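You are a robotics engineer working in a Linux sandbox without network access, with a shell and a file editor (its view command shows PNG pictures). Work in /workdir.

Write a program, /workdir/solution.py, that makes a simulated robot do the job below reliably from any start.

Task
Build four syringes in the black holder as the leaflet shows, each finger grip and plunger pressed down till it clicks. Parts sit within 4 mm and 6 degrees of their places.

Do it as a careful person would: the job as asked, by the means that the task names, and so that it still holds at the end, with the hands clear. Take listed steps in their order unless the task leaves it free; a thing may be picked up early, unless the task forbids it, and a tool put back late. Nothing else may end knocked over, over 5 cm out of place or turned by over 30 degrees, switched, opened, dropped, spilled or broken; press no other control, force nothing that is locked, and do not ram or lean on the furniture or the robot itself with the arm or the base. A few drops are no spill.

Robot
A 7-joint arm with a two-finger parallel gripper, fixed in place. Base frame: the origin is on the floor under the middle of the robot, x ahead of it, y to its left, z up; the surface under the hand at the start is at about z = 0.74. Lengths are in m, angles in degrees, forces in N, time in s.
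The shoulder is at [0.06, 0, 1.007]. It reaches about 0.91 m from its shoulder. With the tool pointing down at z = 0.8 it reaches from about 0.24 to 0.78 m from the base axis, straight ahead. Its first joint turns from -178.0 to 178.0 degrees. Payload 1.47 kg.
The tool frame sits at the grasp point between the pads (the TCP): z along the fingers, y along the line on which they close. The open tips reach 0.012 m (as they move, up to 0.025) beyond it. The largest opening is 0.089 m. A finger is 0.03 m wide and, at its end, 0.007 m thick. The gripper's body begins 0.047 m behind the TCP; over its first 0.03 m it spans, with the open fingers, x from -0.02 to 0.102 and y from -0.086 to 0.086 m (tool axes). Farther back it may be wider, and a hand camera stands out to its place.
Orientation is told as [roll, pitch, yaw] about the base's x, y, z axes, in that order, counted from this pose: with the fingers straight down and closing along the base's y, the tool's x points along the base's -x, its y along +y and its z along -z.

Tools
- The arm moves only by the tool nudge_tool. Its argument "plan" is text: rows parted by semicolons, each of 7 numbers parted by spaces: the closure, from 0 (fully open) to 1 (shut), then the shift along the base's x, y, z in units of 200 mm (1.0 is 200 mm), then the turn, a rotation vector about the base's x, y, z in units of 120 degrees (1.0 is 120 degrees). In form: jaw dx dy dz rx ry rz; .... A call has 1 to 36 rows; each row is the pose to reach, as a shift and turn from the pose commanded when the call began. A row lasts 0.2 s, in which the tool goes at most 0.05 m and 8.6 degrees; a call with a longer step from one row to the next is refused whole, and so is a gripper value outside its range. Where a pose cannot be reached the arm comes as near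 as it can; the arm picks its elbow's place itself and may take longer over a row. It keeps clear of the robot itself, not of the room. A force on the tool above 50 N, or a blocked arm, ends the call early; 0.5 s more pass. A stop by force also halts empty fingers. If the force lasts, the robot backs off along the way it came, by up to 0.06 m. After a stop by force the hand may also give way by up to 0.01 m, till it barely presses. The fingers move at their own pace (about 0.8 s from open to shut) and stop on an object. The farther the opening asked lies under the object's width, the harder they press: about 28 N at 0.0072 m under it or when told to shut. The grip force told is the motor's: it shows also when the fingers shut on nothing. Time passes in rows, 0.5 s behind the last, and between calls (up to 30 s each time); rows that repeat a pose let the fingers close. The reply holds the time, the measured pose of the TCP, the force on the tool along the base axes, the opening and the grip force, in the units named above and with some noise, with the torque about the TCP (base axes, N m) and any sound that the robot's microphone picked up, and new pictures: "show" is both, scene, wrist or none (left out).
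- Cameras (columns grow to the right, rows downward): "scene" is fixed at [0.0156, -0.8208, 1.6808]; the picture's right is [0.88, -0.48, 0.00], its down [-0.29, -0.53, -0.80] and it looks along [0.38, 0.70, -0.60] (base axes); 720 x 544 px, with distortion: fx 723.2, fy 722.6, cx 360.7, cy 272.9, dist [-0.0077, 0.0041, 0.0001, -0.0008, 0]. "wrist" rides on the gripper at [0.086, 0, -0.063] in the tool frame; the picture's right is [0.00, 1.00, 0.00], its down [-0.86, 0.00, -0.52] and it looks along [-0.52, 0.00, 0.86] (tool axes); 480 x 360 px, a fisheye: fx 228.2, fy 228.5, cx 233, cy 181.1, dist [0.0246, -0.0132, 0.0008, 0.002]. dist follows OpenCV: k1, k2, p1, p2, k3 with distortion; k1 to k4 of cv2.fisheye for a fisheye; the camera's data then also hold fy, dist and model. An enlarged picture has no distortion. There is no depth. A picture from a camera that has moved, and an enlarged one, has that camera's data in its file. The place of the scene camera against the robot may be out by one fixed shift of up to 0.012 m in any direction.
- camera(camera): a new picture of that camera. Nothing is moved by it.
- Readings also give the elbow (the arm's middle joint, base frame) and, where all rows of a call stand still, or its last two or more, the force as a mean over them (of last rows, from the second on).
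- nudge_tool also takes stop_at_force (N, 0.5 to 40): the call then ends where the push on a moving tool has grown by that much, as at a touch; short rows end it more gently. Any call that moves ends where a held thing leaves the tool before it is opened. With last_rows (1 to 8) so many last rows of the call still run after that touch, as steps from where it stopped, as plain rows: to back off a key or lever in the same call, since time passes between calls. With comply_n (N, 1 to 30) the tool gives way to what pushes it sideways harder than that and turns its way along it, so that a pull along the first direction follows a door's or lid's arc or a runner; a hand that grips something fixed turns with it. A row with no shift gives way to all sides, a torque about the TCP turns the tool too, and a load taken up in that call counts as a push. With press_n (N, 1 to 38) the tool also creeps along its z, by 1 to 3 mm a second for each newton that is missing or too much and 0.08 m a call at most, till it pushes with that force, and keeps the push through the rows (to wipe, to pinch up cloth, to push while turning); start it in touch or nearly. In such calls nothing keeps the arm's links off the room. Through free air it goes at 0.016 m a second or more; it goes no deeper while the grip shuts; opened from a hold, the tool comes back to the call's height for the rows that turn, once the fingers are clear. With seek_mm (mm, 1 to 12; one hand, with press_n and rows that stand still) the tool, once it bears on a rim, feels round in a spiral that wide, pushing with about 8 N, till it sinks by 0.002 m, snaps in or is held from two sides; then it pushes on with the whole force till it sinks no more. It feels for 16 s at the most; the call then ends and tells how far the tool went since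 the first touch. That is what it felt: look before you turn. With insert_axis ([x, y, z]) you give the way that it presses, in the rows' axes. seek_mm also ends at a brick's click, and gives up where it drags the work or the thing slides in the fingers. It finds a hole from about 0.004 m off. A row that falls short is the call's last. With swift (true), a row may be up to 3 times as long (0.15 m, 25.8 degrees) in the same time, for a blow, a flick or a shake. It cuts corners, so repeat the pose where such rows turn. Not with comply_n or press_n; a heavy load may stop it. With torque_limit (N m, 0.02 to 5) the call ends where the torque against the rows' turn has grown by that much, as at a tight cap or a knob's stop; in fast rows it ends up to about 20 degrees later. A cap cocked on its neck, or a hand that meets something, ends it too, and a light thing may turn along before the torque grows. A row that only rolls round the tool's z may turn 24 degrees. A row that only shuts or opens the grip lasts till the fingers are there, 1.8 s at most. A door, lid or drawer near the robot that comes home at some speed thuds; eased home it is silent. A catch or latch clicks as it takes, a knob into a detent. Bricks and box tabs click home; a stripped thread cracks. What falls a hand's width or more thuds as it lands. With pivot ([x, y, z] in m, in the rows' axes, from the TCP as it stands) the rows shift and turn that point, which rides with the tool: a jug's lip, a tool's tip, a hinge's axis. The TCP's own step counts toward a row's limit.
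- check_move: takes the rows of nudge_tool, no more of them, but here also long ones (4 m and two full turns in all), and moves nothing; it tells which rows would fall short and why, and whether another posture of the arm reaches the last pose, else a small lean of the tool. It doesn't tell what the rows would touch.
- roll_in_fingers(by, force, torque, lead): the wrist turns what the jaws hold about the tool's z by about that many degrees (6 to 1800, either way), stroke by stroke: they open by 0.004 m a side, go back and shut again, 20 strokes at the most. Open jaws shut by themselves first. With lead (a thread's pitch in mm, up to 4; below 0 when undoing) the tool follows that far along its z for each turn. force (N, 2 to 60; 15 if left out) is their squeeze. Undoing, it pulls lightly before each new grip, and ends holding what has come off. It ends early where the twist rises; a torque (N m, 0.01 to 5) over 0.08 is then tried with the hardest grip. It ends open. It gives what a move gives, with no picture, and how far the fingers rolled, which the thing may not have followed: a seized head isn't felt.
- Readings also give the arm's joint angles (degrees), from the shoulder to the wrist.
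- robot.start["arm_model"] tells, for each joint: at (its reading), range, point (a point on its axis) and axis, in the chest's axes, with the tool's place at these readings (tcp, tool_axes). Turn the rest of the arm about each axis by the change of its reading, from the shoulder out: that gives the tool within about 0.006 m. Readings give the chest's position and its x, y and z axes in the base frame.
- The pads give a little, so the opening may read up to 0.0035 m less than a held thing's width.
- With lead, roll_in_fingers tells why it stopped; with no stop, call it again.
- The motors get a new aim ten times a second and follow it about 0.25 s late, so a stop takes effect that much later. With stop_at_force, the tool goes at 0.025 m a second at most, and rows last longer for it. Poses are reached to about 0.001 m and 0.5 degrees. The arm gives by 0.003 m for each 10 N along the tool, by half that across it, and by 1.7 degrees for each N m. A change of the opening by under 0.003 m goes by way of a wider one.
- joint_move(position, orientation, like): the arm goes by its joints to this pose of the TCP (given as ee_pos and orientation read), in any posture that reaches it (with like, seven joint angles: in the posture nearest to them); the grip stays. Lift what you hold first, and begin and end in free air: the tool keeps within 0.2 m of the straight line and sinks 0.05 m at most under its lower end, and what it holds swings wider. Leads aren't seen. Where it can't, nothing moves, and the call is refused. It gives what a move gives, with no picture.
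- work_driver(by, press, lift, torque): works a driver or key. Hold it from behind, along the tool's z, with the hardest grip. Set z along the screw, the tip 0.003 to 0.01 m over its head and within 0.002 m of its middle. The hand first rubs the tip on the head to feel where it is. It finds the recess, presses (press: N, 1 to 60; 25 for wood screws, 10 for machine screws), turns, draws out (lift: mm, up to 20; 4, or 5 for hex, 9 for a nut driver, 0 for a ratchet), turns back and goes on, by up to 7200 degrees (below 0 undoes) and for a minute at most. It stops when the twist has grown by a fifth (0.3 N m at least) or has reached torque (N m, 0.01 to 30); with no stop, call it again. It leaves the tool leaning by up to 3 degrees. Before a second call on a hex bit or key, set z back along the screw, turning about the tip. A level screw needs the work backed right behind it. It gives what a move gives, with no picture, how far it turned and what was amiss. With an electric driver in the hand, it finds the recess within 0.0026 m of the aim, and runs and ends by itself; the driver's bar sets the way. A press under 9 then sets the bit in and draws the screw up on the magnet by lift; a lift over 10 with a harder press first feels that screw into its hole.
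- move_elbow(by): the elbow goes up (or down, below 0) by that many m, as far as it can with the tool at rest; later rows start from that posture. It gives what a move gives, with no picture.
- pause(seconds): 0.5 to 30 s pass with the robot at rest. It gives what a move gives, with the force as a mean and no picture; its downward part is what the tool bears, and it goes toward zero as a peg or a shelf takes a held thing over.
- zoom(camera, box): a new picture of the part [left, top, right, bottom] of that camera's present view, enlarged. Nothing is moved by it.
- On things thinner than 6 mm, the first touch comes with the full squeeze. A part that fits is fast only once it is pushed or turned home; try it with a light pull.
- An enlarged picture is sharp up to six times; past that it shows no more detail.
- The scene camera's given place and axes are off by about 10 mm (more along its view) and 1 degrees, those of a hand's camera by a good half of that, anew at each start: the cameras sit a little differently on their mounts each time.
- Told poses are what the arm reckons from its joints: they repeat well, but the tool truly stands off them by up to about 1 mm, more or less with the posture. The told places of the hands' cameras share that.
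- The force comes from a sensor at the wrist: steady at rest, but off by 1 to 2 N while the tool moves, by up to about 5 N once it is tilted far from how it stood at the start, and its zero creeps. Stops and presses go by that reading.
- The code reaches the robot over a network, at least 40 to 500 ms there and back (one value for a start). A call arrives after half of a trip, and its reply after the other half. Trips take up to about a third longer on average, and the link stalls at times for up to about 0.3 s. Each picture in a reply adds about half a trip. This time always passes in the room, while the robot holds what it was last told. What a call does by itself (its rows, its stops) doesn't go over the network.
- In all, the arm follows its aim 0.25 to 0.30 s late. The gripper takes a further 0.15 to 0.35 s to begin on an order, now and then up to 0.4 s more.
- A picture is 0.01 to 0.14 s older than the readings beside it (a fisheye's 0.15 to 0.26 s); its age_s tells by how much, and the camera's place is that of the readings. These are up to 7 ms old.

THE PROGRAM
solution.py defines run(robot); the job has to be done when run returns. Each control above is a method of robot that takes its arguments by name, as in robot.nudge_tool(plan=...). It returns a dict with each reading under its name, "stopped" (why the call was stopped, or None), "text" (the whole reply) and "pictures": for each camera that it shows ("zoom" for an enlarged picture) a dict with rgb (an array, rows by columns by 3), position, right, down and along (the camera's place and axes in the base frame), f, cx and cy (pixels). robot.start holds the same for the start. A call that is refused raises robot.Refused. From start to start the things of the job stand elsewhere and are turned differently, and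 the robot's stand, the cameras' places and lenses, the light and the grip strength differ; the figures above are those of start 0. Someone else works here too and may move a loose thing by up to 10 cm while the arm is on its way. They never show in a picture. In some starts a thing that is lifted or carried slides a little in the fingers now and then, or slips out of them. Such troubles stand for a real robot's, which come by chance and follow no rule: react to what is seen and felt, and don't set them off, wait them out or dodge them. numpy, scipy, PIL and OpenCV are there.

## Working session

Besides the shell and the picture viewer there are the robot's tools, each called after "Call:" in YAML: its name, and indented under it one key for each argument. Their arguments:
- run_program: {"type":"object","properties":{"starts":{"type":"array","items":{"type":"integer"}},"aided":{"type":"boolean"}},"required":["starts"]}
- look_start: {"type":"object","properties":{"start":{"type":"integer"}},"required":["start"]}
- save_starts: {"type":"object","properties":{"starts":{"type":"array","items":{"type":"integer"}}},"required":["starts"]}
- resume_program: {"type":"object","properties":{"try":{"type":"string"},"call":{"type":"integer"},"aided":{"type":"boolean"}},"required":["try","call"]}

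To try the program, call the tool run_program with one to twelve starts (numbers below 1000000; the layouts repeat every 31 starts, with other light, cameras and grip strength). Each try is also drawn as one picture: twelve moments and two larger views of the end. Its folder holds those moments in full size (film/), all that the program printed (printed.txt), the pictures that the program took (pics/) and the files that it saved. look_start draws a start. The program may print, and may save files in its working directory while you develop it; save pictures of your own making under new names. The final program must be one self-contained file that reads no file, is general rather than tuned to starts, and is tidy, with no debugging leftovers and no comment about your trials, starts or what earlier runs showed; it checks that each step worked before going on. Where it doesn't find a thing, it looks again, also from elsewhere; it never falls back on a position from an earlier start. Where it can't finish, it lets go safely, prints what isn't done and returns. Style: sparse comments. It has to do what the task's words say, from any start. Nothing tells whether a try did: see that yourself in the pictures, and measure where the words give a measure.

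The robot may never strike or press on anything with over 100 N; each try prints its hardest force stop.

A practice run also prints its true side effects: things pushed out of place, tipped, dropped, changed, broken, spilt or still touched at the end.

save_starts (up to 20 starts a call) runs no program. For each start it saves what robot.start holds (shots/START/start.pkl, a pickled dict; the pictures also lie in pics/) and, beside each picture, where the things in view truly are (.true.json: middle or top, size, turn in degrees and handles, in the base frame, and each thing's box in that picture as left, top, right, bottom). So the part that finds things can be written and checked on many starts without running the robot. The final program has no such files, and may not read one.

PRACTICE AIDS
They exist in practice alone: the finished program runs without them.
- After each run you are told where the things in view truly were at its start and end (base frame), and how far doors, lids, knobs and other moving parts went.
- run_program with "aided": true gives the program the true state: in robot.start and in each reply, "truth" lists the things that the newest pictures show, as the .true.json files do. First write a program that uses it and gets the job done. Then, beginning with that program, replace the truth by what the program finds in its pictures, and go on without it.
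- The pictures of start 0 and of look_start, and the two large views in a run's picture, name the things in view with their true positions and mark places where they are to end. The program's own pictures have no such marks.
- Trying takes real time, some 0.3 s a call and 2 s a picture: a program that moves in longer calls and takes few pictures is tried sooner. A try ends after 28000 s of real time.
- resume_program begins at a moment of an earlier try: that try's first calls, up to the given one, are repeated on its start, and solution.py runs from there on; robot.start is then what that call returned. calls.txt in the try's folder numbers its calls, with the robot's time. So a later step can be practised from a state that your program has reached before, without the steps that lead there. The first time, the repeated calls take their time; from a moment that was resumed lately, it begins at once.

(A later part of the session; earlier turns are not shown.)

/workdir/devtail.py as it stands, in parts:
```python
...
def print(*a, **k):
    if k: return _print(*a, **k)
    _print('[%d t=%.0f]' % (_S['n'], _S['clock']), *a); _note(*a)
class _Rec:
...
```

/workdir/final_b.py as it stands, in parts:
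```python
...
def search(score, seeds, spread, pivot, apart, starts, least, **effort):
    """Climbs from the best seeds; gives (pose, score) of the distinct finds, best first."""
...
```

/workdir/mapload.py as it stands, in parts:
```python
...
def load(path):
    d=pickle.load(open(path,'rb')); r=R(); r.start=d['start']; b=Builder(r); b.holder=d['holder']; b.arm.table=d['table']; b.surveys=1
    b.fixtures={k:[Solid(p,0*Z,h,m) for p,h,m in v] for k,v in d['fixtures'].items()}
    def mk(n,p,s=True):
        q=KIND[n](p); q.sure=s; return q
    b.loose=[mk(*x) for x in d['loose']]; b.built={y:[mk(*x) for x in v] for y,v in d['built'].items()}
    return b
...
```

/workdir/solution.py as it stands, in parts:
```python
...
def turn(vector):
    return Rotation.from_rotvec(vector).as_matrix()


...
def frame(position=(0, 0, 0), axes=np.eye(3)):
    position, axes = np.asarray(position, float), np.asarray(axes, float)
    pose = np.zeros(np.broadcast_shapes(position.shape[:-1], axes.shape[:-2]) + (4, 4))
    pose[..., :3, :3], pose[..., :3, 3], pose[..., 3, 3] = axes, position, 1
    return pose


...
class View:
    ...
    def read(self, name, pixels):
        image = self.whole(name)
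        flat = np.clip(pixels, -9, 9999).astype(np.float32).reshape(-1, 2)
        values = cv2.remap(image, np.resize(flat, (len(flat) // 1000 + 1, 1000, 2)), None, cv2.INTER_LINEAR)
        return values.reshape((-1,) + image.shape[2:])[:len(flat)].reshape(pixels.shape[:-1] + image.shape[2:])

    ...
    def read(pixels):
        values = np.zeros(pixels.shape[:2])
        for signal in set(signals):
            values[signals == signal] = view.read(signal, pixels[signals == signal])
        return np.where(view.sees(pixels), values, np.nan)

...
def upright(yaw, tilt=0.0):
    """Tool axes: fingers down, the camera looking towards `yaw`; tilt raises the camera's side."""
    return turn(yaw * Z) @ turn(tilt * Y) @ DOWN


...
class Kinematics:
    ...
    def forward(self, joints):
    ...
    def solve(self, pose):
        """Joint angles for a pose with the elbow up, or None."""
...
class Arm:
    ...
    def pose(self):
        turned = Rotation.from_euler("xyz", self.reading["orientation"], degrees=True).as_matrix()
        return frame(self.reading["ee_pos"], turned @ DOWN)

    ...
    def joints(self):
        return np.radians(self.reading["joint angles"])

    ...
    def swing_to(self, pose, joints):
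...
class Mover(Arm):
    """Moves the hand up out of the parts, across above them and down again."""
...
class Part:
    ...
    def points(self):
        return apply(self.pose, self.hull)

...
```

```bash
cd /workdir && cat dev52.py | head -70; echo ------; grep -h "joint_move" runs/0[12]*/calls.log runs/03*/calls.log runs/043*/calls.log | awk '{print}' | python3 -c "
import sys,re
for l in sys.stdin:
    if 'REFUSED' in l: print(l.strip()[:120]); continue
    m=re.search(r'\] (0\.\d+) \[',l.split('}')[-1])
    if m and float(m.group(1))<0.06: print(l[:4], l.split('}')[-1].strip()[:170])
"; cat runs/044_start21/pics/*scene*true.json 2>/dev/null | head -c 1500; ls runs/044_start21/pics shots | head -40
```

```text
# the planner alone on random layouts: python3 dev52.py first last
exec(open('/workdir/mapload.py').read())
import os
MAPS=sorted(glob.glob('/workdir/maps/m*.pkl'))
POOL={k:[apply(np.linalg.inv(b.holder),p.middle)[:2] for b in map(load,MAPS) for p in b.loose_of(k)[:4]] for k in (Barrel,Grip)}
def layout(seed):
    rng=np.random.default_rng(seed); b=load(MAPS[rng.integers(len(MAPS))]); b.loose=b.loose_of(Plunger)[:4]
    for kind in (Barrel,)*4+(Grip,)*4:
        lying=rng.uniform()<0.2
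        while True:
            c=apply(b.holder,(*(POOL[kind][rng.integers(len(POOL[kind]))]+rng.normal(0,0.03,2)),0)); a=rng.uniform(0,2*np.pi)
            if kind is Grip: P=frame(c,turn(a*Z))
            elif lying: P=frame(c+0.0125*Z,axes_along((np.cos(a),np.sin(a),0.047)))@frame(-MIDDLE)
            else: P=frame(c)
            p=kind(P); p.sure=True; b.mind()
            if room(b.arm.solids,p.points).min()>0 and np.linalg.norm(p.middle-b.arm.kinematics.shoulder)<0.91: break
        b.loose.append(p)
    return b
def play(b,log):
    def pick(part,hold): b.loose.remove(part); b.carry(part,hold)
    b.pick=pick; b.gather=lambda kind:None
    for p in b.loose: p.sure=True
    for _ in range(60):
        kind=next((k for k in KINDS if b.missing(k)),None)
        if kind is None: return True
        try: b.take(kind)
        except Trouble:
            H=np.linalg.inv(b.holder)
            log.append('STUCK %s '%kind.name+' '.join('%s r%.2f t%.0f'%(apply(H,p.middle)[:2].round(2),np.linalg.norm((p.middle-b.arm.kinematics.shoulder)[:2]),90-90*p.pose[2,2]) for p in b.loose_of(kind))); return False
        part,hold=b.held,b.hold
        plan=type(part) is kind and part.seatable(hold) and b.plan_seat(part,hold)
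        if plan: part.pose=plan[1]; b.built[plan[0]].append(part)
        else:
            pl=[]
            for pose in itertools.islice(b.free_places(part,hold),25):
                pl.append(pose)
                if not b.open_sockets(type(part)) or b.handy(type(part)(pose)): pl=[pose]; break
            if not pl: log.append('NOROOM '+part.name); return False
            q=type(part)(pl[0]); q.sure=True; q.failed.append(pl[0]@np.linalg.inv(hold.pose)); b.loose.append(q); log.append(part.name[0]+('' if type(part) is kind else '!'))
        b.carry(None,None)
    log.append('LOOP'); return False
if __name__=='__main__':
    seeds=range(int(sys.argv[1]),int(sys.argv[2])) if len(sys.argv)==3 else [int(a) for a in sys.argv[2:]]; ok=0; aside=0; t=time.time()
    for seed in seeds:
        b=layout(seed); log=[]; r=play(b,log); ok+=r; aside+=len(log)-(not r)
        if not r or len(log)>3: print(seed,r,' '.join(log),flush=True)
    print(ok,'of',len(seeds),'asides',aside,'%.0fs'%(time.time()-t))
------
429  757.6 [0.4421, 0.1738, 1.0695] [0.2, -0.2, -171.3] [0.0, -0.2, -0.5] 0.0352 [21.7, -11.3, 2.6, 112.1, 0.4, 79.4, 15.4] None None
373  692.6 [0.4125, -0.2271, 1.0699] [0.1, -0.1, 138.7] [0.2, -0.3, -0.4] 0.0352 [-30.2, -11.5, -2.3, 112.3, -0.5, 79.4, 9.0] None None
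439  895.9 [0.4796, -0.0025, 1.0703] [0.2, -0.1, 163.2] [0.1, -0.2, 0.2] 0.0352 [2.0, -11.5, -2.0, 112.2, -0.5, 79.4, 16.9] None None
372  667.5 [0.4599, 0.1278, 1.0703] [0.2, 0.0, -168.6] [0.3, 0.1, -0.3] 0.0353 [14.2, -11.5, 3.3, 112.2, 0.5, 79.3, 5.9] None None
412  784.0 [0.4703, -0.0909, 1.07] [0.0, -0.1, -170.5] [0.0, 0.0, 0.7] 0.0352 [-12.6, -11.4, 0.2, 112.1, 0.0, 79.3, -21.9] None None
134  241.0 [0.3886, 0.2618, 1.071] [0.2, 0.0, 92.8] [0.1, -0.2, -0.7] 0.0313 [36.0, -11.3, 2.2, 111.9, 0.6, 79.6, 125.3] None None
409  747.2 [0.431, 0.1968, 1.071] [-0.1, -0.2, -156.9] [0.0, -0.6, -0.3] 0.0353 [24.3, -11.3, 3.2, 111.9, 0.7, 79.7, 4.3] None None
401  809.0 [0.4784, -0.031, 1.0698] [0.0, 0.3, -175.1] [-0.2, -0.7, 0.0] 0.0351 [-0.1, -11.8, -3.7, 112.6, -0.7, 78.9, -8.5] None None
383  684.3 [0.4462, 0.167, 1.0697] [0.1, -0.1, -117.9] [0.3, 0.1, -0.1] 0.0351 [22.7, -11.4, 0.6, 112.2, 0.0, 79.2, -38.8] None None
388  840.6 [0.4578, 0.1356, 1.0702] [-0.1, 0.2, 116.3] [-0.2, 0.1, 0.1] 0.0353 [17.2, -11.6, 1.6, 112.3, 0.1, 79.1, 82.4] None None
391  718.6 [0.4543, 0.1443, 1.0705] [0.1, 0.1, -138.6] [0.2, -0.3, 0.2] 0.0352 [19.6, -11.6, 0.5, 112.3, 0.0, 79.1, -21.4] None None
427  769.7 [0.4284, 0.2018, 1.0692] [0.0, 0.1, -166.1] [0.3, 0.2, -0.2] 0.0353 [28.0, -11.6, 0.6, 112.5, 0.1, 79.0, 14.7] None None
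373  705.2 [0.4274, 0.2032, 1.0702] [0.0, 0.0, -167.3] [-0.7, -0.2, 0.2] 0.0353 [27.7, -11.5, 1.1, 112.2, 0.2, 79.3, 16.1] None None
374  702.8 [0.4364, 0.1854, 1.0698] [0.0, 0.1, -102.5] [-0.1, -0.5, 0.0] 0.0351 [25.3, -11.6, 0.8, 112.4, 0.2, 79.1, -51.5] None None
383  809.8 [0.4429, 0.1728, 1.0706] [0.2, -0.1, -163.0] [0.2, 0.0, 0.0] 0.0352 [24.0, -11.4, 0.4, 112.1, -0.1, 79.4, 7.3] None None
420  712.6 [0.4401, 0.1792, 1.0705] [0.1, -0.1, -144.5] [0.3, 0.3, -0.3] 0.0353 [24.2, -11.5, 1.0, 112.1, 0.1, 79.4, -10.3] None None
812  1370.3 [0.4493, 0.1568, 1.0703] [-0.1, 0.1, -111.7] [-0.1, -0.3, 0.5] 0.0352 [22.6, -11.6, -0.7, 112.3, 0.0, 79.2, -46.3] None None
317  653.3 [0.4433, 0.1708, 1.0707] [0.1, 0.0, 160.3] [0.4, -1.1, -0.5] 0.0416 [24.5, -11.5, -0.4, 112.1, -0.2, 79.4, 43.9] None None
451  903.4 [0.4557, 0.1418, 1.071] [0.2, 0.0, 110.3] [0.8, -1.0, -0.9] 0.0592 [19.4, -11.3, 0.4, 111.8, 0.0, 79.6, 89.4] None None
738  1402.5 [0.3854, 0.2659, 1.0708] [-0.1, -0.1, -27.2] [0.4, -0.9, -0.8] 0.0588 [39.0, -11.4, 0.3, 112.0, -0.1, 79.5, -113.5] None None
521  873.6 [0.4739, -0.0695, 1.0706] [0.0, 0.1, -63.4] [-0.2, 0.1, 0.6] 0.0 [-8.5, -11.5, -0.9, 112.1, -0.2, 79.4, -126.0] None None
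1466 2500.2 [0.4441, 0.1708, 1.0704] [0.0, 0.1, -166.4] [-0.2, 0.7, -0.5] 0.0353 [23.2, -11.5, 0.8, 112.2, 0.1, 79.2, 10.3] None None
720  1245.4 [0.4077, 0.2358, 1.0699] [0.1, -0.1, -134.4] [-0.6, 1.9, -0.1] 0.0351 [34.6, -11.4, -0.4, 112.2, -0.2, 79.3, -11.4] None None
725  1239.3 [0.4417, 0.1751, 1.0697] [0.2, 0.0, -150.5] [0.9, -0.4, -0.3] 0.0353 [24.0, -11.5, 0.6, 112.3, -0.1, 79.2, -4.8] None None
198  417.9 [0.4698, -0.0922, 1.0703] [-0.1, -0.2, -79.3] [0.7, 0.1, 0.3] 0.0 [-11.6, -11.5, -0.9, 112.2, -0.4, 79.3, -113.0] None None
669  1300.7 [0.4264, -0.2052, 1.0702] [0.0, 0.1, 162.7] [-0.1, 0.2, 1.1] 0.0593 [-28.4, -11.6, -0.8, 112.4, -0.2, 79.1, -11.8] None None
1067 2049.4 [0.4385, 0.1821, 1.07] [0.1, 0.0, -111.1] [-0.6, -0.1, 0.9] 0.0353 [24.8, -11.6, 0.8, 112.3, 0.1, 79.2, -43.4] None None
807  1429.0 [0.3421, -0.3112, 1.0697] [-0.1, 0.2, 87.1] [0.2, -0.1, -0.1] 0.0 [-46.1, -11.7, -1.5, 112.5, -0.4, 78.9, 45.4] None None
## [354 t=656] REFUSED joint_move it found no way there; nothing moved
366  686.4 [0.2984, 0.3456, 1.0707] [0.0, 0.3, 130.4] [0.5, 0.2, -0.5] 0.0588 [55.7, -11.5, -0.1, 112.1, -0.3, 79.5, 105.3] None None
659  1228.5 [0.3854, 0.2653, 1.0704] [0.1, -0.3, -76.6] [-0.5, 0.4, -0.9] 0.0592 [38.9, -11.5, 0.4, 112.1, -0.2, 79.4, -64.1] None None
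## [572 t=932] REFUSED joint_move it found no way there; nothing moved
## [663 t=1107] REFUSED joint_move it found no way there; nothing moved
677  1140.0 [0.4701, -0.0881, 1.0706] [-0.2, -0.2, -79.4] [0.0, 0.0, 0.1] 0.0585 [-11.4, -11.5, -0.5, 112.2, -0.4, 79.4, -112.4] None None
## [345 t=593] REFUSED joint_move it found no way there; nothing moved
## [402 t=699] REFUSED joint_move it found no way there; nothing moved
603  1040.7 [0.4697, -0.0913, 1.0705] [-0.1, -0.2, 69.3] [0.0, 0.2, 0.0] 0.0589 [-13.8, -11.6, 1.0, 112.3, 0.4, 79.2, 97.8] None None
143  297.3 [0.3112, 0.3358, 1.0702] [0.2, 0.2, 123.8] [-0.3, -0.4, -0.2] 0.0587 [50.5, -11.4, 2.5, 112.1, 0.3, 79.5, 109.0] None None
474  855.1 [0.2445, 0.3772, 1.0706] [-0.1, 0.3, 119.2] [0.1, 0.2, -0.3] 0.0389 [65.6, -11.4, -1.3, 112.1, -0.6, 79.4, 125.2] None None
92 j 186.8 [0.3131, 0.3349, 1.0708] [0.2, 0.1, 107.1] [0.7, 0.2, 0.2] 0.0 [50.8, -11.4, 1.8, 111.9, 0.4, 79.6, 125.4] None None
336  639.0 [0.3183, 0.3312, 1.0705] [-0.1, 0.0, 161.1] [0.4, 0.2, -0.3] 0.0376 [49.8, -11.6, 1.9, 112.2, 0.4, 79.2, 70.5] None None
113  220.9 [0.3984, 0.2486, 1.0705] [-0.3, 0.0, -97.9] [-0.5, -0.1, 0.2] 0.0524 [35.3, -11.3, 0.8, 112.0, 0.4, 79.6, -46.1] None None
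## [199 t=407] REFUSED joint_move it found no way there; nothing moved
213  438.6 [0.4197, 0.2175, 1.0704] [0.1, 0.2, -66.5] [0.0, 0.8, 0.4] 0.0425 [30.5, -11.5, 0.5, 112.3, 0.3, 79.2, -82.6] None None
## [170 t=322] REFUSED joint_move it found no way there; nothing moved
182  345.5 [0.3698, 0.2834, 1.0692] [0.0, -0.1, 110.6] [-0.6, -0.4, 0.2] 0.0424 [43.7, -11.6, -1.2, 112.4, -0.1, 79.1, 112.0] None None
280  523.8 [0.4417, 0.1744, 1.0692] [0.2, -0.2, -116.5] [-1.0, -0.3, 0.3] 0.0385 [24.0, -11.5, 0.6, 112.4, -0.1, 79.2, -38.9] None None
284  572.4 [0.4613, -0.1253, 1.07] [0.1, 0.2, 158.5] [-0.8, 0.3, -0.3] 0.0491 [-17.8, -11.6, 0.5, 112.4, 0.0, 79.0, 4.2] None None
167  335.3 [0.4416, 0.1748, 1.0699] [-0.2, 0.1, -121.4] [0.3, 0.1, -0.1] 0.0517 [25.1, -11.5, -0.6, 112.3, 0.1, 79.3, -34.1] None None
281  594.0 [0.3651, 0.2887, 1.0697] [0.2, 0.0, 156.8] [-0.2, -0.5, -0.4] 0.0589 [41.4, -11.3, 1.9, 112.1, 0.3, 79.4, 66.4] None None
238  445.4 [0.4779, 0.0434, 1.071] [0.0, -0.2, -166.8] [0.3, 0.2, -0.1] 0.0593 [5.1, -11.3, 0.7, 111.8, 0.1, 79.7, -7.4] None None
## [175 t=407] REFUSED joint_move it found no way there; nothing moved
189  441.0 [0.4746, 0.0666, 1.0702] [-0.2, -0.1, 111.7] [-0.1, -0.2, 0.8] 0.0414 [8.5, -11.6, 0.5, 112.4, 0.2, 79.1, 77.2] None None
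289  560.9 [0.4583, -0.1326, 1.0705] [0.0, 0.1, 85.7] [0.9, -0.1, -0.5] 0.0592 [-19.0, -11.5, 0.5, 112.2, 0.0, 79.4, 75.8] None None
## [169 t=343] REFUSED joint_move it found no way there; nothing moved
181  369.3 [0.3383, 0.3145, 1.0708] [0.0, 0.2, 128.4] [0.0, -0.1, -0.4] 0.0423 [45.7, -11.5, 2.6, 112.1, 0.4, 79.4, 99.8] None None
212  437.3 [0.467, 0.1014, 1.0711] [0.0, 0.2, 160.6] [0.3, -0.5, -0.2] 0.0423 [14.3, -11.7, -0.2, 112.3, -0.2, 79.2, 33.6] None None
189  440.8 [0.4436, 0.1703, 1.0704] [0.1, -0.3, -80.4] [-0.4, 0.4, -0.1] 0.042 [22.6, -11.6, 1.3, 112.3, 0.0, 79.2, -75.7] None None
176  320.0 [0.4195, 0.2168, 1.07] [0.1, 0.1, -108.7] [0.0, 0.5, 0.2] 0.0424 [30.6, -11.6, 0.5, 112.4, 0.1, 79.1, -40.3] None None
122  268.8 [0.4786, -0.0362, 1.071] [-0.2, 0.1, 49.1] [0.4, 0.5, 0.0] 0.022 [-4.7, -11.5, -0.1, 112.2, -0.2, 79.3, 126.1] None None
130  298.0 [0.4795, -0.0272, 1.0698] [0.2, 0.0, 105.5] [0.1, 0.7, 0.1] 0.022 [-3.3, -11.3, -0.3, 112.0, -0.1, 79.4, 70.9] None None
209  465.3 [0.4653, -0.1107, 1.0705] [-0.2, -0.2, 128.9] [0.8, 0.4, 0.6] 0.0416 [-17.4, -11.5, 1.7, 112.2, 0.6, 79.3, 35.3] None None
## [205 t=388] REFUSED joint_move it found no way there; nothing moved
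217  412.3 [0.2813, 0.3575, 1.0702] [0.0, 0.1, -124.3] [-0.6, 0.3, -0.2] 0.052 [56.0, -11.5, 2.0, 112.2, 0.4, 79.1, 2.2] None None
248  474.0 [0.4719, 0.0825, 1.0701] [0.0, -0.1, 155.0] [-0.7, 0.1, -0.3] 0.0421 [12.7, -11.4, -1.3, 112.2, -0.2, 79.4, 36.5] None None
139  319.6 [0.3454, 0.3087, 1.0711] [-0.2, -0.1, -95.6] [0.3, 0.8, -0.4] 0.0524 [46.3, -11.3, 0.8, 111.9, 0.3, 79.6, -37.3] None None
212  487.9 [0.4619, 0.1244, 1.0711] [0.2, -0.2, 151.8] [0.3, 0.8, -0.1] 0.0417 [13.7, -11.2, 3.1, 111.7, 0.6, 79.8, 44.9] None None
178  366.3 [0.4601, 0.1268, 1.0702] [0.0, -0.1, 144.4] [-0.6, 0.5, -0.2] 0.0416 [16.4, -11.5, 1.0, 112.2, 0.3, 79.3, 52.9] None None
222  385.9 [0.4447, 0.1697, 1.0712] [0.1, 0.0, -97.8] [-0.8, 0.1, -0.4] 0.0328 [23.9, -11.5, 0.0, 112.1, -0.1, 79.3, -58.4] None None
180  346.6 [0.4736, -0.0714, 1.0704] [0.0, 0.2, 110.2] [-0.1, 0.2, -0.4] 0.042 [-10.1, -11.6, 0.4, 112.3, -0.1, 79.2, 60.1] None None
176  333.7 [0.4221, 0.2121, 1.0697] [0.0, -0.1, -101.9] [-0.2, 0.0, 0.1] 0.0416 [29.3, -11.5, 0.9, 112.2, 0.1, 79.3, -47.9] None None
208  388.7 [0.463, 0.1184, 1.0709] [-0.1, -0.1, 157.2] [0.1, 0.3, 0.1] 0.0416 [19.3, -11.5, -2.7, 112.1, -0.4, 79.4, 39.5] None None
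177  373.5 [0.4635, 0.1183, 1.0698] [-0.1, 0.1, 143.9] [0.2, -0.2, 0.6] 0.0425 [15.5, -11.5, 0.8, 112.3, 0.1, 79.1, 52.3] None None
226  391.0 [0.4438, 0.1714, 1.07] [0.3, -0.1, -105.4] [1.0, -0.2, 0.2] 0.0415 [23.9, -11.5, 0.3, 112.3, -0.2, 79.1, -50.4] None None
182  333.7 [0.4775, 0.0454, 1.0705] [0.1, 0.1, 155.1] [0.1, -0.1, -0.3] 0.0416 [5.9, -11.5, 0.4, 112.2, -0.1, 79.3, 31.2] None None
207  405.3 [0.4719, 0.0821, 1.0706] [0.1, 0.2, 154.0] [0.3, 0.7, 0.1] 0.0424 [12.0, -11.6, -0.5, 112.2, -0.3, 79.2, 37.6] None None
206  455.9 [0.4721, 0.0806, 1.0711] [0.0, -0.2, 154.1] [0.2, -0.1, 0.1] 0.0416 [12.3, -11.4, -1.1, 112.0, -0.1, 79.6, 37.0] None None
114  261.7 [0.4753, -0.0628, 1.0704] [0.1, -0.2, 160.3] [-0.6, 0.1, 0.0] 0.0524 [-8.4, -11.3, -0.1, 111.9, -0.1, 79.6, 11.1] None None
199  446.1 [0.4784, -0.0394, 1.071] [0.1, 0.1, -146.3] [-0.2, 0.0, -0.1] 0.0416 [-5.4, -11.5, 0.1, 112.2, 0.0, 79.2, -39.1] None None
178  352.4 [0.4167, 0.222, 1.0703] [-0.1, 0.1, -112.9] [-0.3, 0.1, 0.8] 0.0324 [31.1, -11.5, 0.6, 112.2, 0.3, 79.3, -35.5] None None
210  443.9 [0.4766, 0.0532, 1.0699] [0.2, 0.2, -143.5] [0.2, 0.2, -0.2] 0.0414 [5.3, -11.7, 1.8, 112.5, 0.3, 79.0, -29.5] None None
212  416.1 [0.4623, 0.122, 1.0696] [0.1, 0.1, 158.6] [-0.3, 0.5, 0.6] 0.0424 [20.3, -11.5, -3.1, 112.2, -0.7, 79.2, 38.9] None None
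## [169 t=328] REFUSED joint_move it found no way there; nothing moved
183  366.4 [0.4361, 0.1869, 1.0705] [-0.1, -0.2, 80.4] [0.3, 0.3, -0.3] 0.0324 [24.7, -11.7, 1.5, 112.4, 0.4, 79.0, 125.7] None None
## [173 t=352] REFUSED joint_move it found no way there; nothing moved
187  382.7 [0.4765, -0.0581, 1.0705] [0.1, 0.0, 101.4] [-0.2, 0.6, -0.3] 0.0415 [-7.8, -11.3, -0.1, 111.9, 0.0, 79.5, 70.7] None None
210  423.2 [0.3343, -0.3182, 1.0702] [0.0, -0.1, 67.8] [-0.5, 0.0, 0.3] 0.0424 [-50.2, -11.4, 0.9, 112.1, 0.2, 79.4, 62.8] None None
195  367.1 [0.466, 0.105, 1.0703] [0.1, -0.3, 69.3] [0.1, 0.0, -0.3] 0.0222 [13.9, -11.7, 0.4, 112.4, 0.4, 79.2, 125.0] None None
180  373.6 [0.4356, 0.1881, 1.0711] [0.0, -0.1, -59.4] [-0.5, -0.4, -0.1] 0.0424 [26.0, -11.5, 0.6, 112.1, 0.0, 79.5, -94.1] None None
224  419.6 [0.4704, -0.089, 1.0708] [0.1, 0.1, 121.6] [-0.4, -0.3, -0.1] 0.0377 [-12.1, -11.5, 0.0, 112.1, -0.1, 79.3, 46.3] None None
runs/044_start21/pics:
000_scene.json
000_scene.png
000_wrist.json
000_wrist.png

shots:
0
1
10
11
114
12
13
14
15
2
3
4
5
52
6
7
8
83
9
```

```bash
cd /workdir && grep -h -B2 "REFUSED joint_move" runs/0[123]*/calls.log | grep -v "^--" | cut -c1-210 | grep -v REFUSED | head -30
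cat > devstuck2.py <<'E'


def run(robot):
    rec = _Rec(robot)
    rec.start = dict(robot.start, pictures=robot.camera(camera="wrist")["pictures"])
    arm = Mover(rec)
    arm.opening = 0
    print('before', arm.pose[:3, 3].round(3), np.degrees(arm.joints).round())
    bearing = arm.kinematics.bearing(arm.pose)
    for r, z, roll in [(0.42, 0.33, 0), (0.42, 0.33, 1), (0.42, 0.45, 1), (0.54, 0.33, 1), (0.54, 0.45, 0), (0.32, 0.33, 1)]:
        home = frame(arm.kinematics.shoulder * (1, 1, 0) + r * turn(bearing * Z) @ X + (arm.table + z) * Z,
                     upright(bearing - roll * np.clip(arm.joints[6], -2.2, 2.2) - np.pi))
        ok = arm.swing_to(home, arm.kinematics.solve(home))
        print(r, z, roll, ok, np.degrees(arm.joints).round())
        if ok: break
E
cat src/*.py devtail.py devstuck2.py > solution.py
cat > dev60.py <<'E'
exec(open('/workdir/mapload.py').read())
b=load(sorted(glob.glob('/workdir/maps/m*.pkl'))[0]); K=b.arm.kinematics
print(K.points.round(3), K.span, K.wrist.round(3))
# farthest horizontal TCP reach at barrel height against the tool's lean, elbow at 20 degrees or more
for lean in range(0,91,10):
    best=0
    for q2 in np.radians(np.arange(40,118,0.25)):
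      for q4 in np.radians([20,25,30]):
        q=np.array([0,q2,0,q4,0,0,0.]); 
        t=K.forward(q)[0]; a=np.arctan2(t[0,2],-t[2,2]); 
        for s in (1,-1):
            q[5]=s*(np.radians(lean)-a); t=K.forward(q)[0]
            if abs(np.arctan2(t[0,2],-t[2,2])-np.radians(lean))<0.01 and abs(t[2,3]+ t[2,2]*0.012-0.753)<0.003: best=max(best,t[0,3]+t[0,2]*0.012-0.06)
    print(lean, round(best,3))
E
python3 dev60.py
```

```text
352 nudge_tool 34 {} 650.5 [0.2978, 0.4502, 0.9418] [0.7, 75.7, 150.7] [0.7, 0.2, -0.7] 0.0388 [-45.8, -53.9, 117.9, 100.3, -26.4, 76.8, 116.4] None None
353 nudge_tool 23 {} 655.8 [0.2568, 0.3711, 1.0704] [0.4, 0.0, 125.8] [0.3, 0.2, -0.5] 0.0388 [-37.2, 32.9, 118.2, 110.3, -28.3, 87.3, 141.1] None None
570 nudge_tool 22 {} 929.2 [0.5181, 0.1462, 1.0205] [0.1, 15.1, -161.4] [0.3, 0.1, -0.3] 0.0245 [-93.4, 23.9, 119.1, 122.8, -27.3, 56.4, 19.3] None None
571 nudge_tool 11 {} 932.1 [0.4606, 0.1281, 1.0703] [0.0, -0.2, 178.6] [0.1, 0.3, -0.5] 0.0245 [-97.6, 21.4, 126.0, 111.2, -17.3, 82.3, 34.3] None None
661 nudge_tool 29 {} 1103.3 [0.552, -0.1116, 1.0209] [0.0, -29.8, 149.3] [-0.5, 0.4, -0.6] 0.0248 [-169.0, -43.7, 127.1, 57.8, 33.0, 121.7, -0.9] None None
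662 nudge_tool 14 {} 1106.8 [0.47, -0.0935, 1.0702] [0.0, 0.0, 167.9] [0.0, -0.3, -0.5] 0.0248 [-128.9, 21.4, 126.7, 111.5, -17.2, 82.0, 14.3] None None
343 nudge_tool 32 {} 586.4 [0.2965, 0.622, 0.9552] [-0.7, 83.9, -165.0] [0.3, 0.2, -0.4] 0.0365 [52.8, 43.1, 45.1, 102.0, -117.5, 93.5, 129.5] None None
344 nudge_tool 29 {} 593.0 [0.2097, 0.3926, 1.0707] [0.1, -0.1, 122.9] [0.1, 0.2, 0.0] 0.0365 [-30.6, 32.8, 118.5, 110.4, -28.3, 87.1, 150.9] None None
400 nudge_tool 4 {} 692.8 [0.2648, 0.6217, 0.93] [-0.1, 69.1, -164.0] [0.3, 0.4, -0.4] 0.0368 [41.9, 51.3, 63.9, 101.6, -115.1, 95.7, 122.4] None None
401 nudge_tool 26 {} 698.8 [0.1911, 0.3992, 1.0711] [0.2, 0.1, 129.3] [-0.3, 0.5, -0.3] 0.0368 [-9.1, 55.7, 119.3, 107.7, -47.4, 102.5, 163.3] None None
197 nudge_tool 34 {} 403.3 [0.5363, 0.2845, 1.0091] [0.0, -60.0, -82.6] [-0.4, 1.2, 0.0] 0.0296 [-106.0, -59.2, 124.8, 54.0, -10.8, 108.3, -72.1] None None
198 nudge_tool 15 {} 407.1 [0.4205, 0.2154, 1.0702] [-0.3, -0.1, -77.1] [0.4, 0.6, 0.1] 0.0296 [-84.4, 21.6, 126.1, 111.3, -17.4, 82.4, -56.8] None None
168 nudge_tool 5 {} 318.7 [0.3322, 0.2778, 0.9291] [0.2, 11.9, 141.5] [-0.4, -0.3, 0.2] 0.0224 [-91.5, 15.4, 145.0, 136.7, -24.2, 59.3, 106.1] None None
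169 nudge_tool 11 {} 321.6 [0.3536, 0.3005, 1.0692] [0.1, 0.0, 119.8] [-0.6, -0.1, -0.3] 0.0224 [-93.9, 14.3, 144.6, 112.1, -8.4, 79.9, 113.2] None None
173 nudge_tool 32 {} 403.4 [0.5936, 0.0904, 1.013] [0.0, -45.0, 113.9] [-0.4, -0.4, 0.2] 0.0308 [134.2, -41.7, -121.0, 79.3, 8.5, 89.1, 74.6] None None
174 nudge_tool 14 {} 407.1 [0.4742, 0.0706, 1.0706] [0.4, 0.2, 115.2] [-0.5, -0.1, 0.7] 0.0308 [120.1, 24.3, -123.1, 111.0, 19.9, 83.4, 57.0] None None
167 nudge_tool 5 {} 340.5 [0.3053, 0.3109, 0.9302] [0.0, 11.9, 154.8] [-0.1, 0.1, -0.5] 0.0224 [-89.2, 14.8, 148.2, 136.9, -23.6, 57.0, 98.3] None None
168 nudge_tool 10 {} 343.3 [0.3201, 0.3301, 1.0706] [0.0, -0.2, 133.6] [0.0, 0.0, -0.7] 0.0224 [-89.2, 14.2, 145.7, 112.0, -7.9, 79.8, 105.1] None None
203 nudge_tool 29 {} 384.8 [0.2146, 0.3304, 0.935] [0.0, 3.5, -44.3] [-0.7, 0.4, -0.5] 0.032 [-43.8, 47.0, 117.3, 139.0, -40.6, 70.1, -37.7] None None
204 nudge_tool 11 {} 387.7 [0.2379, 0.3805, 1.0702] [0.0, 0.2, -77.1] [-0.7, 0.3, -0.5] 0.032 [-38.9, 29.7, 120.2, 111.1, -25.4, 85.2, -15.8] None None
[[0.06  0.    1.007]
 [0.06  0.    1.007]
 [0.067 0.005 1.3  ]
 [0.106 0.04  1.298]
 [0.371 0.269 1.276]
 [0.371 0.269 1.276]
 [0.429 0.319 1.179]] 0.7188264057451326 [ 0.    0.   -0.15]
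0 0.725
10 0.769
20 0.808
30 0.841
40 0.865
50 0.88
60 0.883
70 0.874
80 0.852
90 0.819
```

Call:
resume_program:
  try: "043_start288"
  call: 168

```text
start 288: the program ran to its end; ended at 332 s after 6 calls; force stops 0; side effects: syr barrel is still touched; picture: runs/045_start288/film.png
truly, at the start (base frame, m): glass barrel middle [0.66, 0.13, 0.793], turned 101.0 degrees; glass barrel middle [0.475, 0.361, 0.793], turned -21.0 degrees; glass barrel middle [0.532, 0.34, 0.793], turned -21.0 degrees; glass barrel middle [0.541, 0.06, 0.759], turned 108.0 degrees; finger grip middle [0.417, 0.212, 0.745], turned -178.0 degrees; plunger middle [0.632, -0.209, 0.807], turned -78.0 degrees; finger grip middle [0.656, 0.172, 0.745], turned 159.0 degrees; plunger middle [0.642, -0.258, 0.807], turned -58.0 degrees; finger grip middle [0.376, 0.129, 0.745], turned 172.0 degrees; plunger middle [0.652, -0.307, 0.807], turned -38.0 degrees; finger grip middle [0.363, -0.168, 0.745], turned -13.0 degrees; plunger middle [0.663, -0.356, 0.807], turned -18.0 degrees; plunger stand middle [0.647, -0.283, 0.755], turned 12.0 degrees
truly, at the end (base frame, m): glass barrel middle [0.538, -0.102, 0.802], turned 101.0 degrees; glass barrel middle [0.538, -0.037, 0.801], turned 128.0 degrees; glass barrel middle [0.538, 0.218, 0.802], turned 7.0 degrees; glass barrel middle [0.561, 0.152, 1.153], turned 99.0 degrees; finger grip middle [0.417, 0.212, 0.745], turned -178.0 degrees; plunger middle [0.632, -0.209, 0.807], turned -78.0 degrees; finger grip middle [0.656, 0.172, 0.745], turned 159.0 degrees; plunger middle [0.642, -0.258, 0.807], turned -58.0 degrees; finger grip middle [0.376, 0.129, 0.745], turned 172.0 degrees; plunger middle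 [0.652, -0.307, 0.807], turned -38.0 degrees; finger grip middle [0.363, -0.168, 0.745], turned -13.0 degrees; plunger middle [0.663, -0.356, 0.807], turned -18.0 degrees; leaflet middle [0.812, 0.165, 0.873], turned -90.0 degrees
[0 t=0] before [0.462 0.122 1.07 ] [-102.   20.  129.  112.  -16.   82.  131.]
[1 t=0] REFUSED joint_move it found no way there; nothing moved
[1 t=0] 0.42 0.33 0 False [-102.   20.  129.  112.  -16.   82.  131.]
[2 t=0] REFUSED joint_move it found no way there; nothing moved
[2 t=0] 0.42 0.33 1 False [-102.   20.  129.  112.  -16.   82.  131.]
[3 t=0] REFUSED joint_move it found no way there; nothing moved
[3 t=0] 0.42 0.45 1 False [-102.   20.  129.  112.  -16.   82.  131.]
[4 t=0] REFUSED joint_move it found no way there; nothing moved
[4 t=0] 0.54 0.33 1 False [-102.   20.  129.  112.  -16.   82.  131.]
[5 t=332] 0.54 0.45 0 True [ 17.  23.   0.  49.   0. 108.   0.]
```

```bash
cd /workdir && cat mapload.py; ls maps; ls runs/027_start176 runs/025_start21; grep -n "fit barrel.*\[ *0\.8[78]" runs/027_start176/calls.log | cut -c1-150 | head -20; cat dev53.py | head -30; cat devcorner.py
```

```text
import pickle,glob,sys,time
for f in sorted(glob.glob('/workdir/src/*.py')): exec(compile(open(f).read(), f, 'exec'))
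KIND={k.name:k for k in KINDS}
class R: pass
def load(path):
    d=pickle.load(open(path,'rb')); r=R(); r.start=d['start']; b=Builder(r); b.holder=d['holder']; b.arm.table=d['table']; b.surveys=1
    b.fixtures={k:[Solid(p,0*Z,h,m) for p,h,m in v] for k,v in d['fixtures'].items()}
    def mk(n,p,s=True):
        q=KIND[n](p); q.sure=s; return q
    b.loose=[mk(*x) for x in d['loose']]; b.built={y:[mk(*x) for x in v] for y,v in d['built'].items()}
    return b
def plot(b,path='v/a.png',centre=None,scale=1500,extra=()):
    c=b.holder[:2,3] if centre is None else np.array(centre)
    n=700; g=grid(np.arange(n),np.arange(n)); b.mind(); im=np.full((n*n,3),255,np.uint8)
    for z,col in ((0.1,(200,200,255)),(0.04,(150,200,150)),(0.005,(90,90,90))):
        P=np.column_stack([c[0]-(g[:,0]-n/2)/scale,c[1]-(g[:,1]-n/2)/scale,np.full(len(g),b.arm.table+z)])
        r=room(b.arm.solids,P); im[(r<0)&(r>-0.003)]=col
    im=im.reshape(n,n,3)
    for P,col in extra:
        for p in P: cv2.circle(im,(int(n/2-(p[1]-c[1])*scale),int(n/2-(p[0]-c[0])*scale)),1,col,-1)
    cv2.imwrite(path,im)
m0.pkl
m10.pkl
m11.pkl
m13.pkl
m14.pkl
m2.pkl
m21.pkl
m4.pkl
m5.pkl
m6.pkl
m7.pkl
m8.pkl
m9.pkl
runs/025_start21:
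pics

runs/027_start176:
calls.log
calls.txt
film
film.png
pics
printed.txt
solution.py
views.pkl
101:## [92 t=197]   fit barrel v[39, 40] ok q=0.70/0.70 [ 0.8873 -0.2705  0.7521] tilt 87.3
281:## [225 t=477]   fit barrel v[64, 65] ok q=0.72/0.72 [ 0.887  -0.2703  0.7528] tilt 87.4
291:## [233 t=497]   fit barrel v[66, 67] ok q=0.80/0.80 [ 0.8866 -0.2703  0.7523] tilt 87.5
382:## [319 t=612]   fit barrel v[131, 132] ok q=0.75/0.75 [ 0.887  -0.2701  0.7527] tilt 87.7
393:## [328 t=641]   fit barrel v[133, 134] ok q=0.73/0.73 [ 0.8872 -0.2704  0.7522] tilt 87.7
402:## [335 t=651]   fit barrel v[135, 136] ok q=0.67/0.67 [ 0.8875 -0.2707  0.7521] tilt 87.4
487:## [415 t=743]   fit barrel v[198, 199] ok q=0.80/0.80 [ 0.8873 -0.2701  0.7527] tilt 87.7
496:## [422 t=753]   fit barrel v[200, 201] ok q=0.78/0.78 [ 0.8867 -0.2704  0.7521] tilt 87.4
507:## [431 t=781]   fit barrel v[202, 203] ok q=0.75/0.75 [ 0.8869 -0.27    0.7526] tilt 88.0
708:## [617 t=1037]   fit barrel v[335, 336] ok q=0.37/0.73 [ 0.8871 -0.2702  0.753 ] tilt 87.4
719:## [626 t=1067]   fit barrel v[337, 338] ok q=0.74/0.74 [ 0.8869 -0.2705  0.7528] tilt 87.8
731:## [636 t=1097]   fit barrel v[339, 340] ok q=0.72/0.72 [ 0.8876 -0.2705  0.7521] tilt 87.2
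741:## [644 t=1116]   fit barrel v[341, 342] ok q=0.67/0.67 [ 0.8877 -0.2707  0.7521] tilt 87.3
829:## [727 t=1216]   fit barrel v[404, 405] ok q=0.54/0.73 [ 0.8874 -0.2704  0.7525] tilt 87.2
# best pinch for the stuck parts of random layouts
import sys
args=sys.argv[1:]; __name__='x'
exec(open('/workdir/dev52.py').read())
rng=np.random.default_rng(0)
def study(b,p,skew=0):
    k=b.arm.kinematics; b.mind([p]); P=p.pose; w=0.0226
    hand=hand_points(w+0.008) if not skew else None
    def ev(x):
        level,sw,spin,side,dep=x.T
        poses=frame(np.column_stack([side,0*side,finger_reach(w)-dep]),turn(np.radians(sw)[:,None]*Y)@DOWN)@frame(-level[:,None]*Z)@frame(axes=turn(spin[:,None]*Z))
        tools=P@np.linalg.inv(poses)
        low=(tools[:,2,:3]@hand.T).min(1)+tools[:,2,3]-b.arm.table-0.0012; wd=(0.995-k.stretch(tools))*0.7; ro=(2.85-np.abs(k.roll(tools)))*0.02
        v=np.minimum(np.minimum(low,wd),ro); sp=np.full(len(v),-1.0); idx=np.argsort(-np.minimum(v,0.001)+rng.uniform(0,1e-5,len(v)))[:400]
        sp[idx]=b.arm.space(tools[idx],hand)
        return np.minimum(v,sp),low,wd,sp,tools
    lo=np.array([0.028,-150,-1,-.012,0.002]); hi=np.array([0.09,150,7,.012,0.01])
    x=rng.uniform(lo,hi,(12000,5)); v=ev(x)[0]; E=x[np.argsort(-v)[:20]]
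    for it in range(8):
        x=np.vstack([E,np.clip(np.repeat(E,19,0)+rng.normal(size=(380,5))*(0.01,10,0.15,0.004,0.002)*0.8**it,lo,hi)]); r=ev(x); o=np.argsort(-r[0]); E=x[o[:20]]
    i=o[0]; T=r[4][i]
    return 'v %.1f low %.1f wd %.1f sp %.1f'%tuple(1000*r[j][i] for j in range(4))+' lev %.3f sw %.0f side %.3f dep %.3f'%tuple(x[i][[0,1,3,4]])+' roll %.0f lean %.0f'%(np.degrees(np.arcsin(abs(T[2,1]))),np.degrees(angle_between(T[:3,2],-Z)))
for seed in map(int,args):
    b=layout(seed); log=[]; r=play(b,log)
    if r: print(seed,'ok'); continue
    pickle.dump([(p.name,p.pose) for p in b.loose],open(f'/tmp/stuck{seed}.pkl','wb'))
    for p in b.loose_of(Barrel):
        u=unit((p.middle-b.arm.kinematics.shoulder)*(1,1,0)); b.mind([p])
        print(seed,'r%.2f t%.0f cross %.0f room %.0f'%(np.linalg.norm((p.middle-b.arm.kinematics.shoulder)[:2]),90-90*p.pose[2,2],np.degrees(angle_between(u,p.pose[:3,2])),1000*room(b.arm.solids,p.points).min()),study(b,p),flush=True)

_holds = Rod.holds
def _h(self):
    tiers = list(_holds(self))
    if isinstance(self, Barrel) and self.pose[2, 2] < 0.9 and not self.failed and getattr(self, 'first', False):
        w, poses, costs = tiers[2]
        rng = np.random.default_rng(int(abs(self.middle[0]) * 1e5))
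        swing = angle_between(poses[:, :3, 2], -Z)
        yield w, poses, 3 * np.abs(swing - np.radians(rng.choice((45, 60, 90, 120, 135)))) + rng.choice((-1, 1)) * (costs - swing ** 2) * 2
    yield from tiers
Rod.holds = _h
_np = Builder.note_parts
def _n(self, *a):
    _np(self, *a)
    for p in self.loose: p.first = self.surveys == 1
Builder.note_parts = _n
_ns = Builder.next_step
Builder.next_step = lambda s: None if s.surveys and not s.missing(Barrel) else _ns(s)
_wrap(Builder, 'grasp', lambda r, s, p, h: 'PICKED %s %s width %.4f' % (p.name, _hold(h), s.arm.width) if h.width < 0.03 else '', print)
_wrap(Builder, 'measure', lambda r, s, *a: '  in hand %s' % _hold(s.hold) if s.hold.width < 0.03 else '', print)
_pp = Planner.plan_pick
Planner.plan_pick = lambda s, p: None if isinstance(p, Barrel) and p.pose[2, 2] < 0.9 and not p.failed and getattr(p, 'first', False) else _pp(s, p)
```

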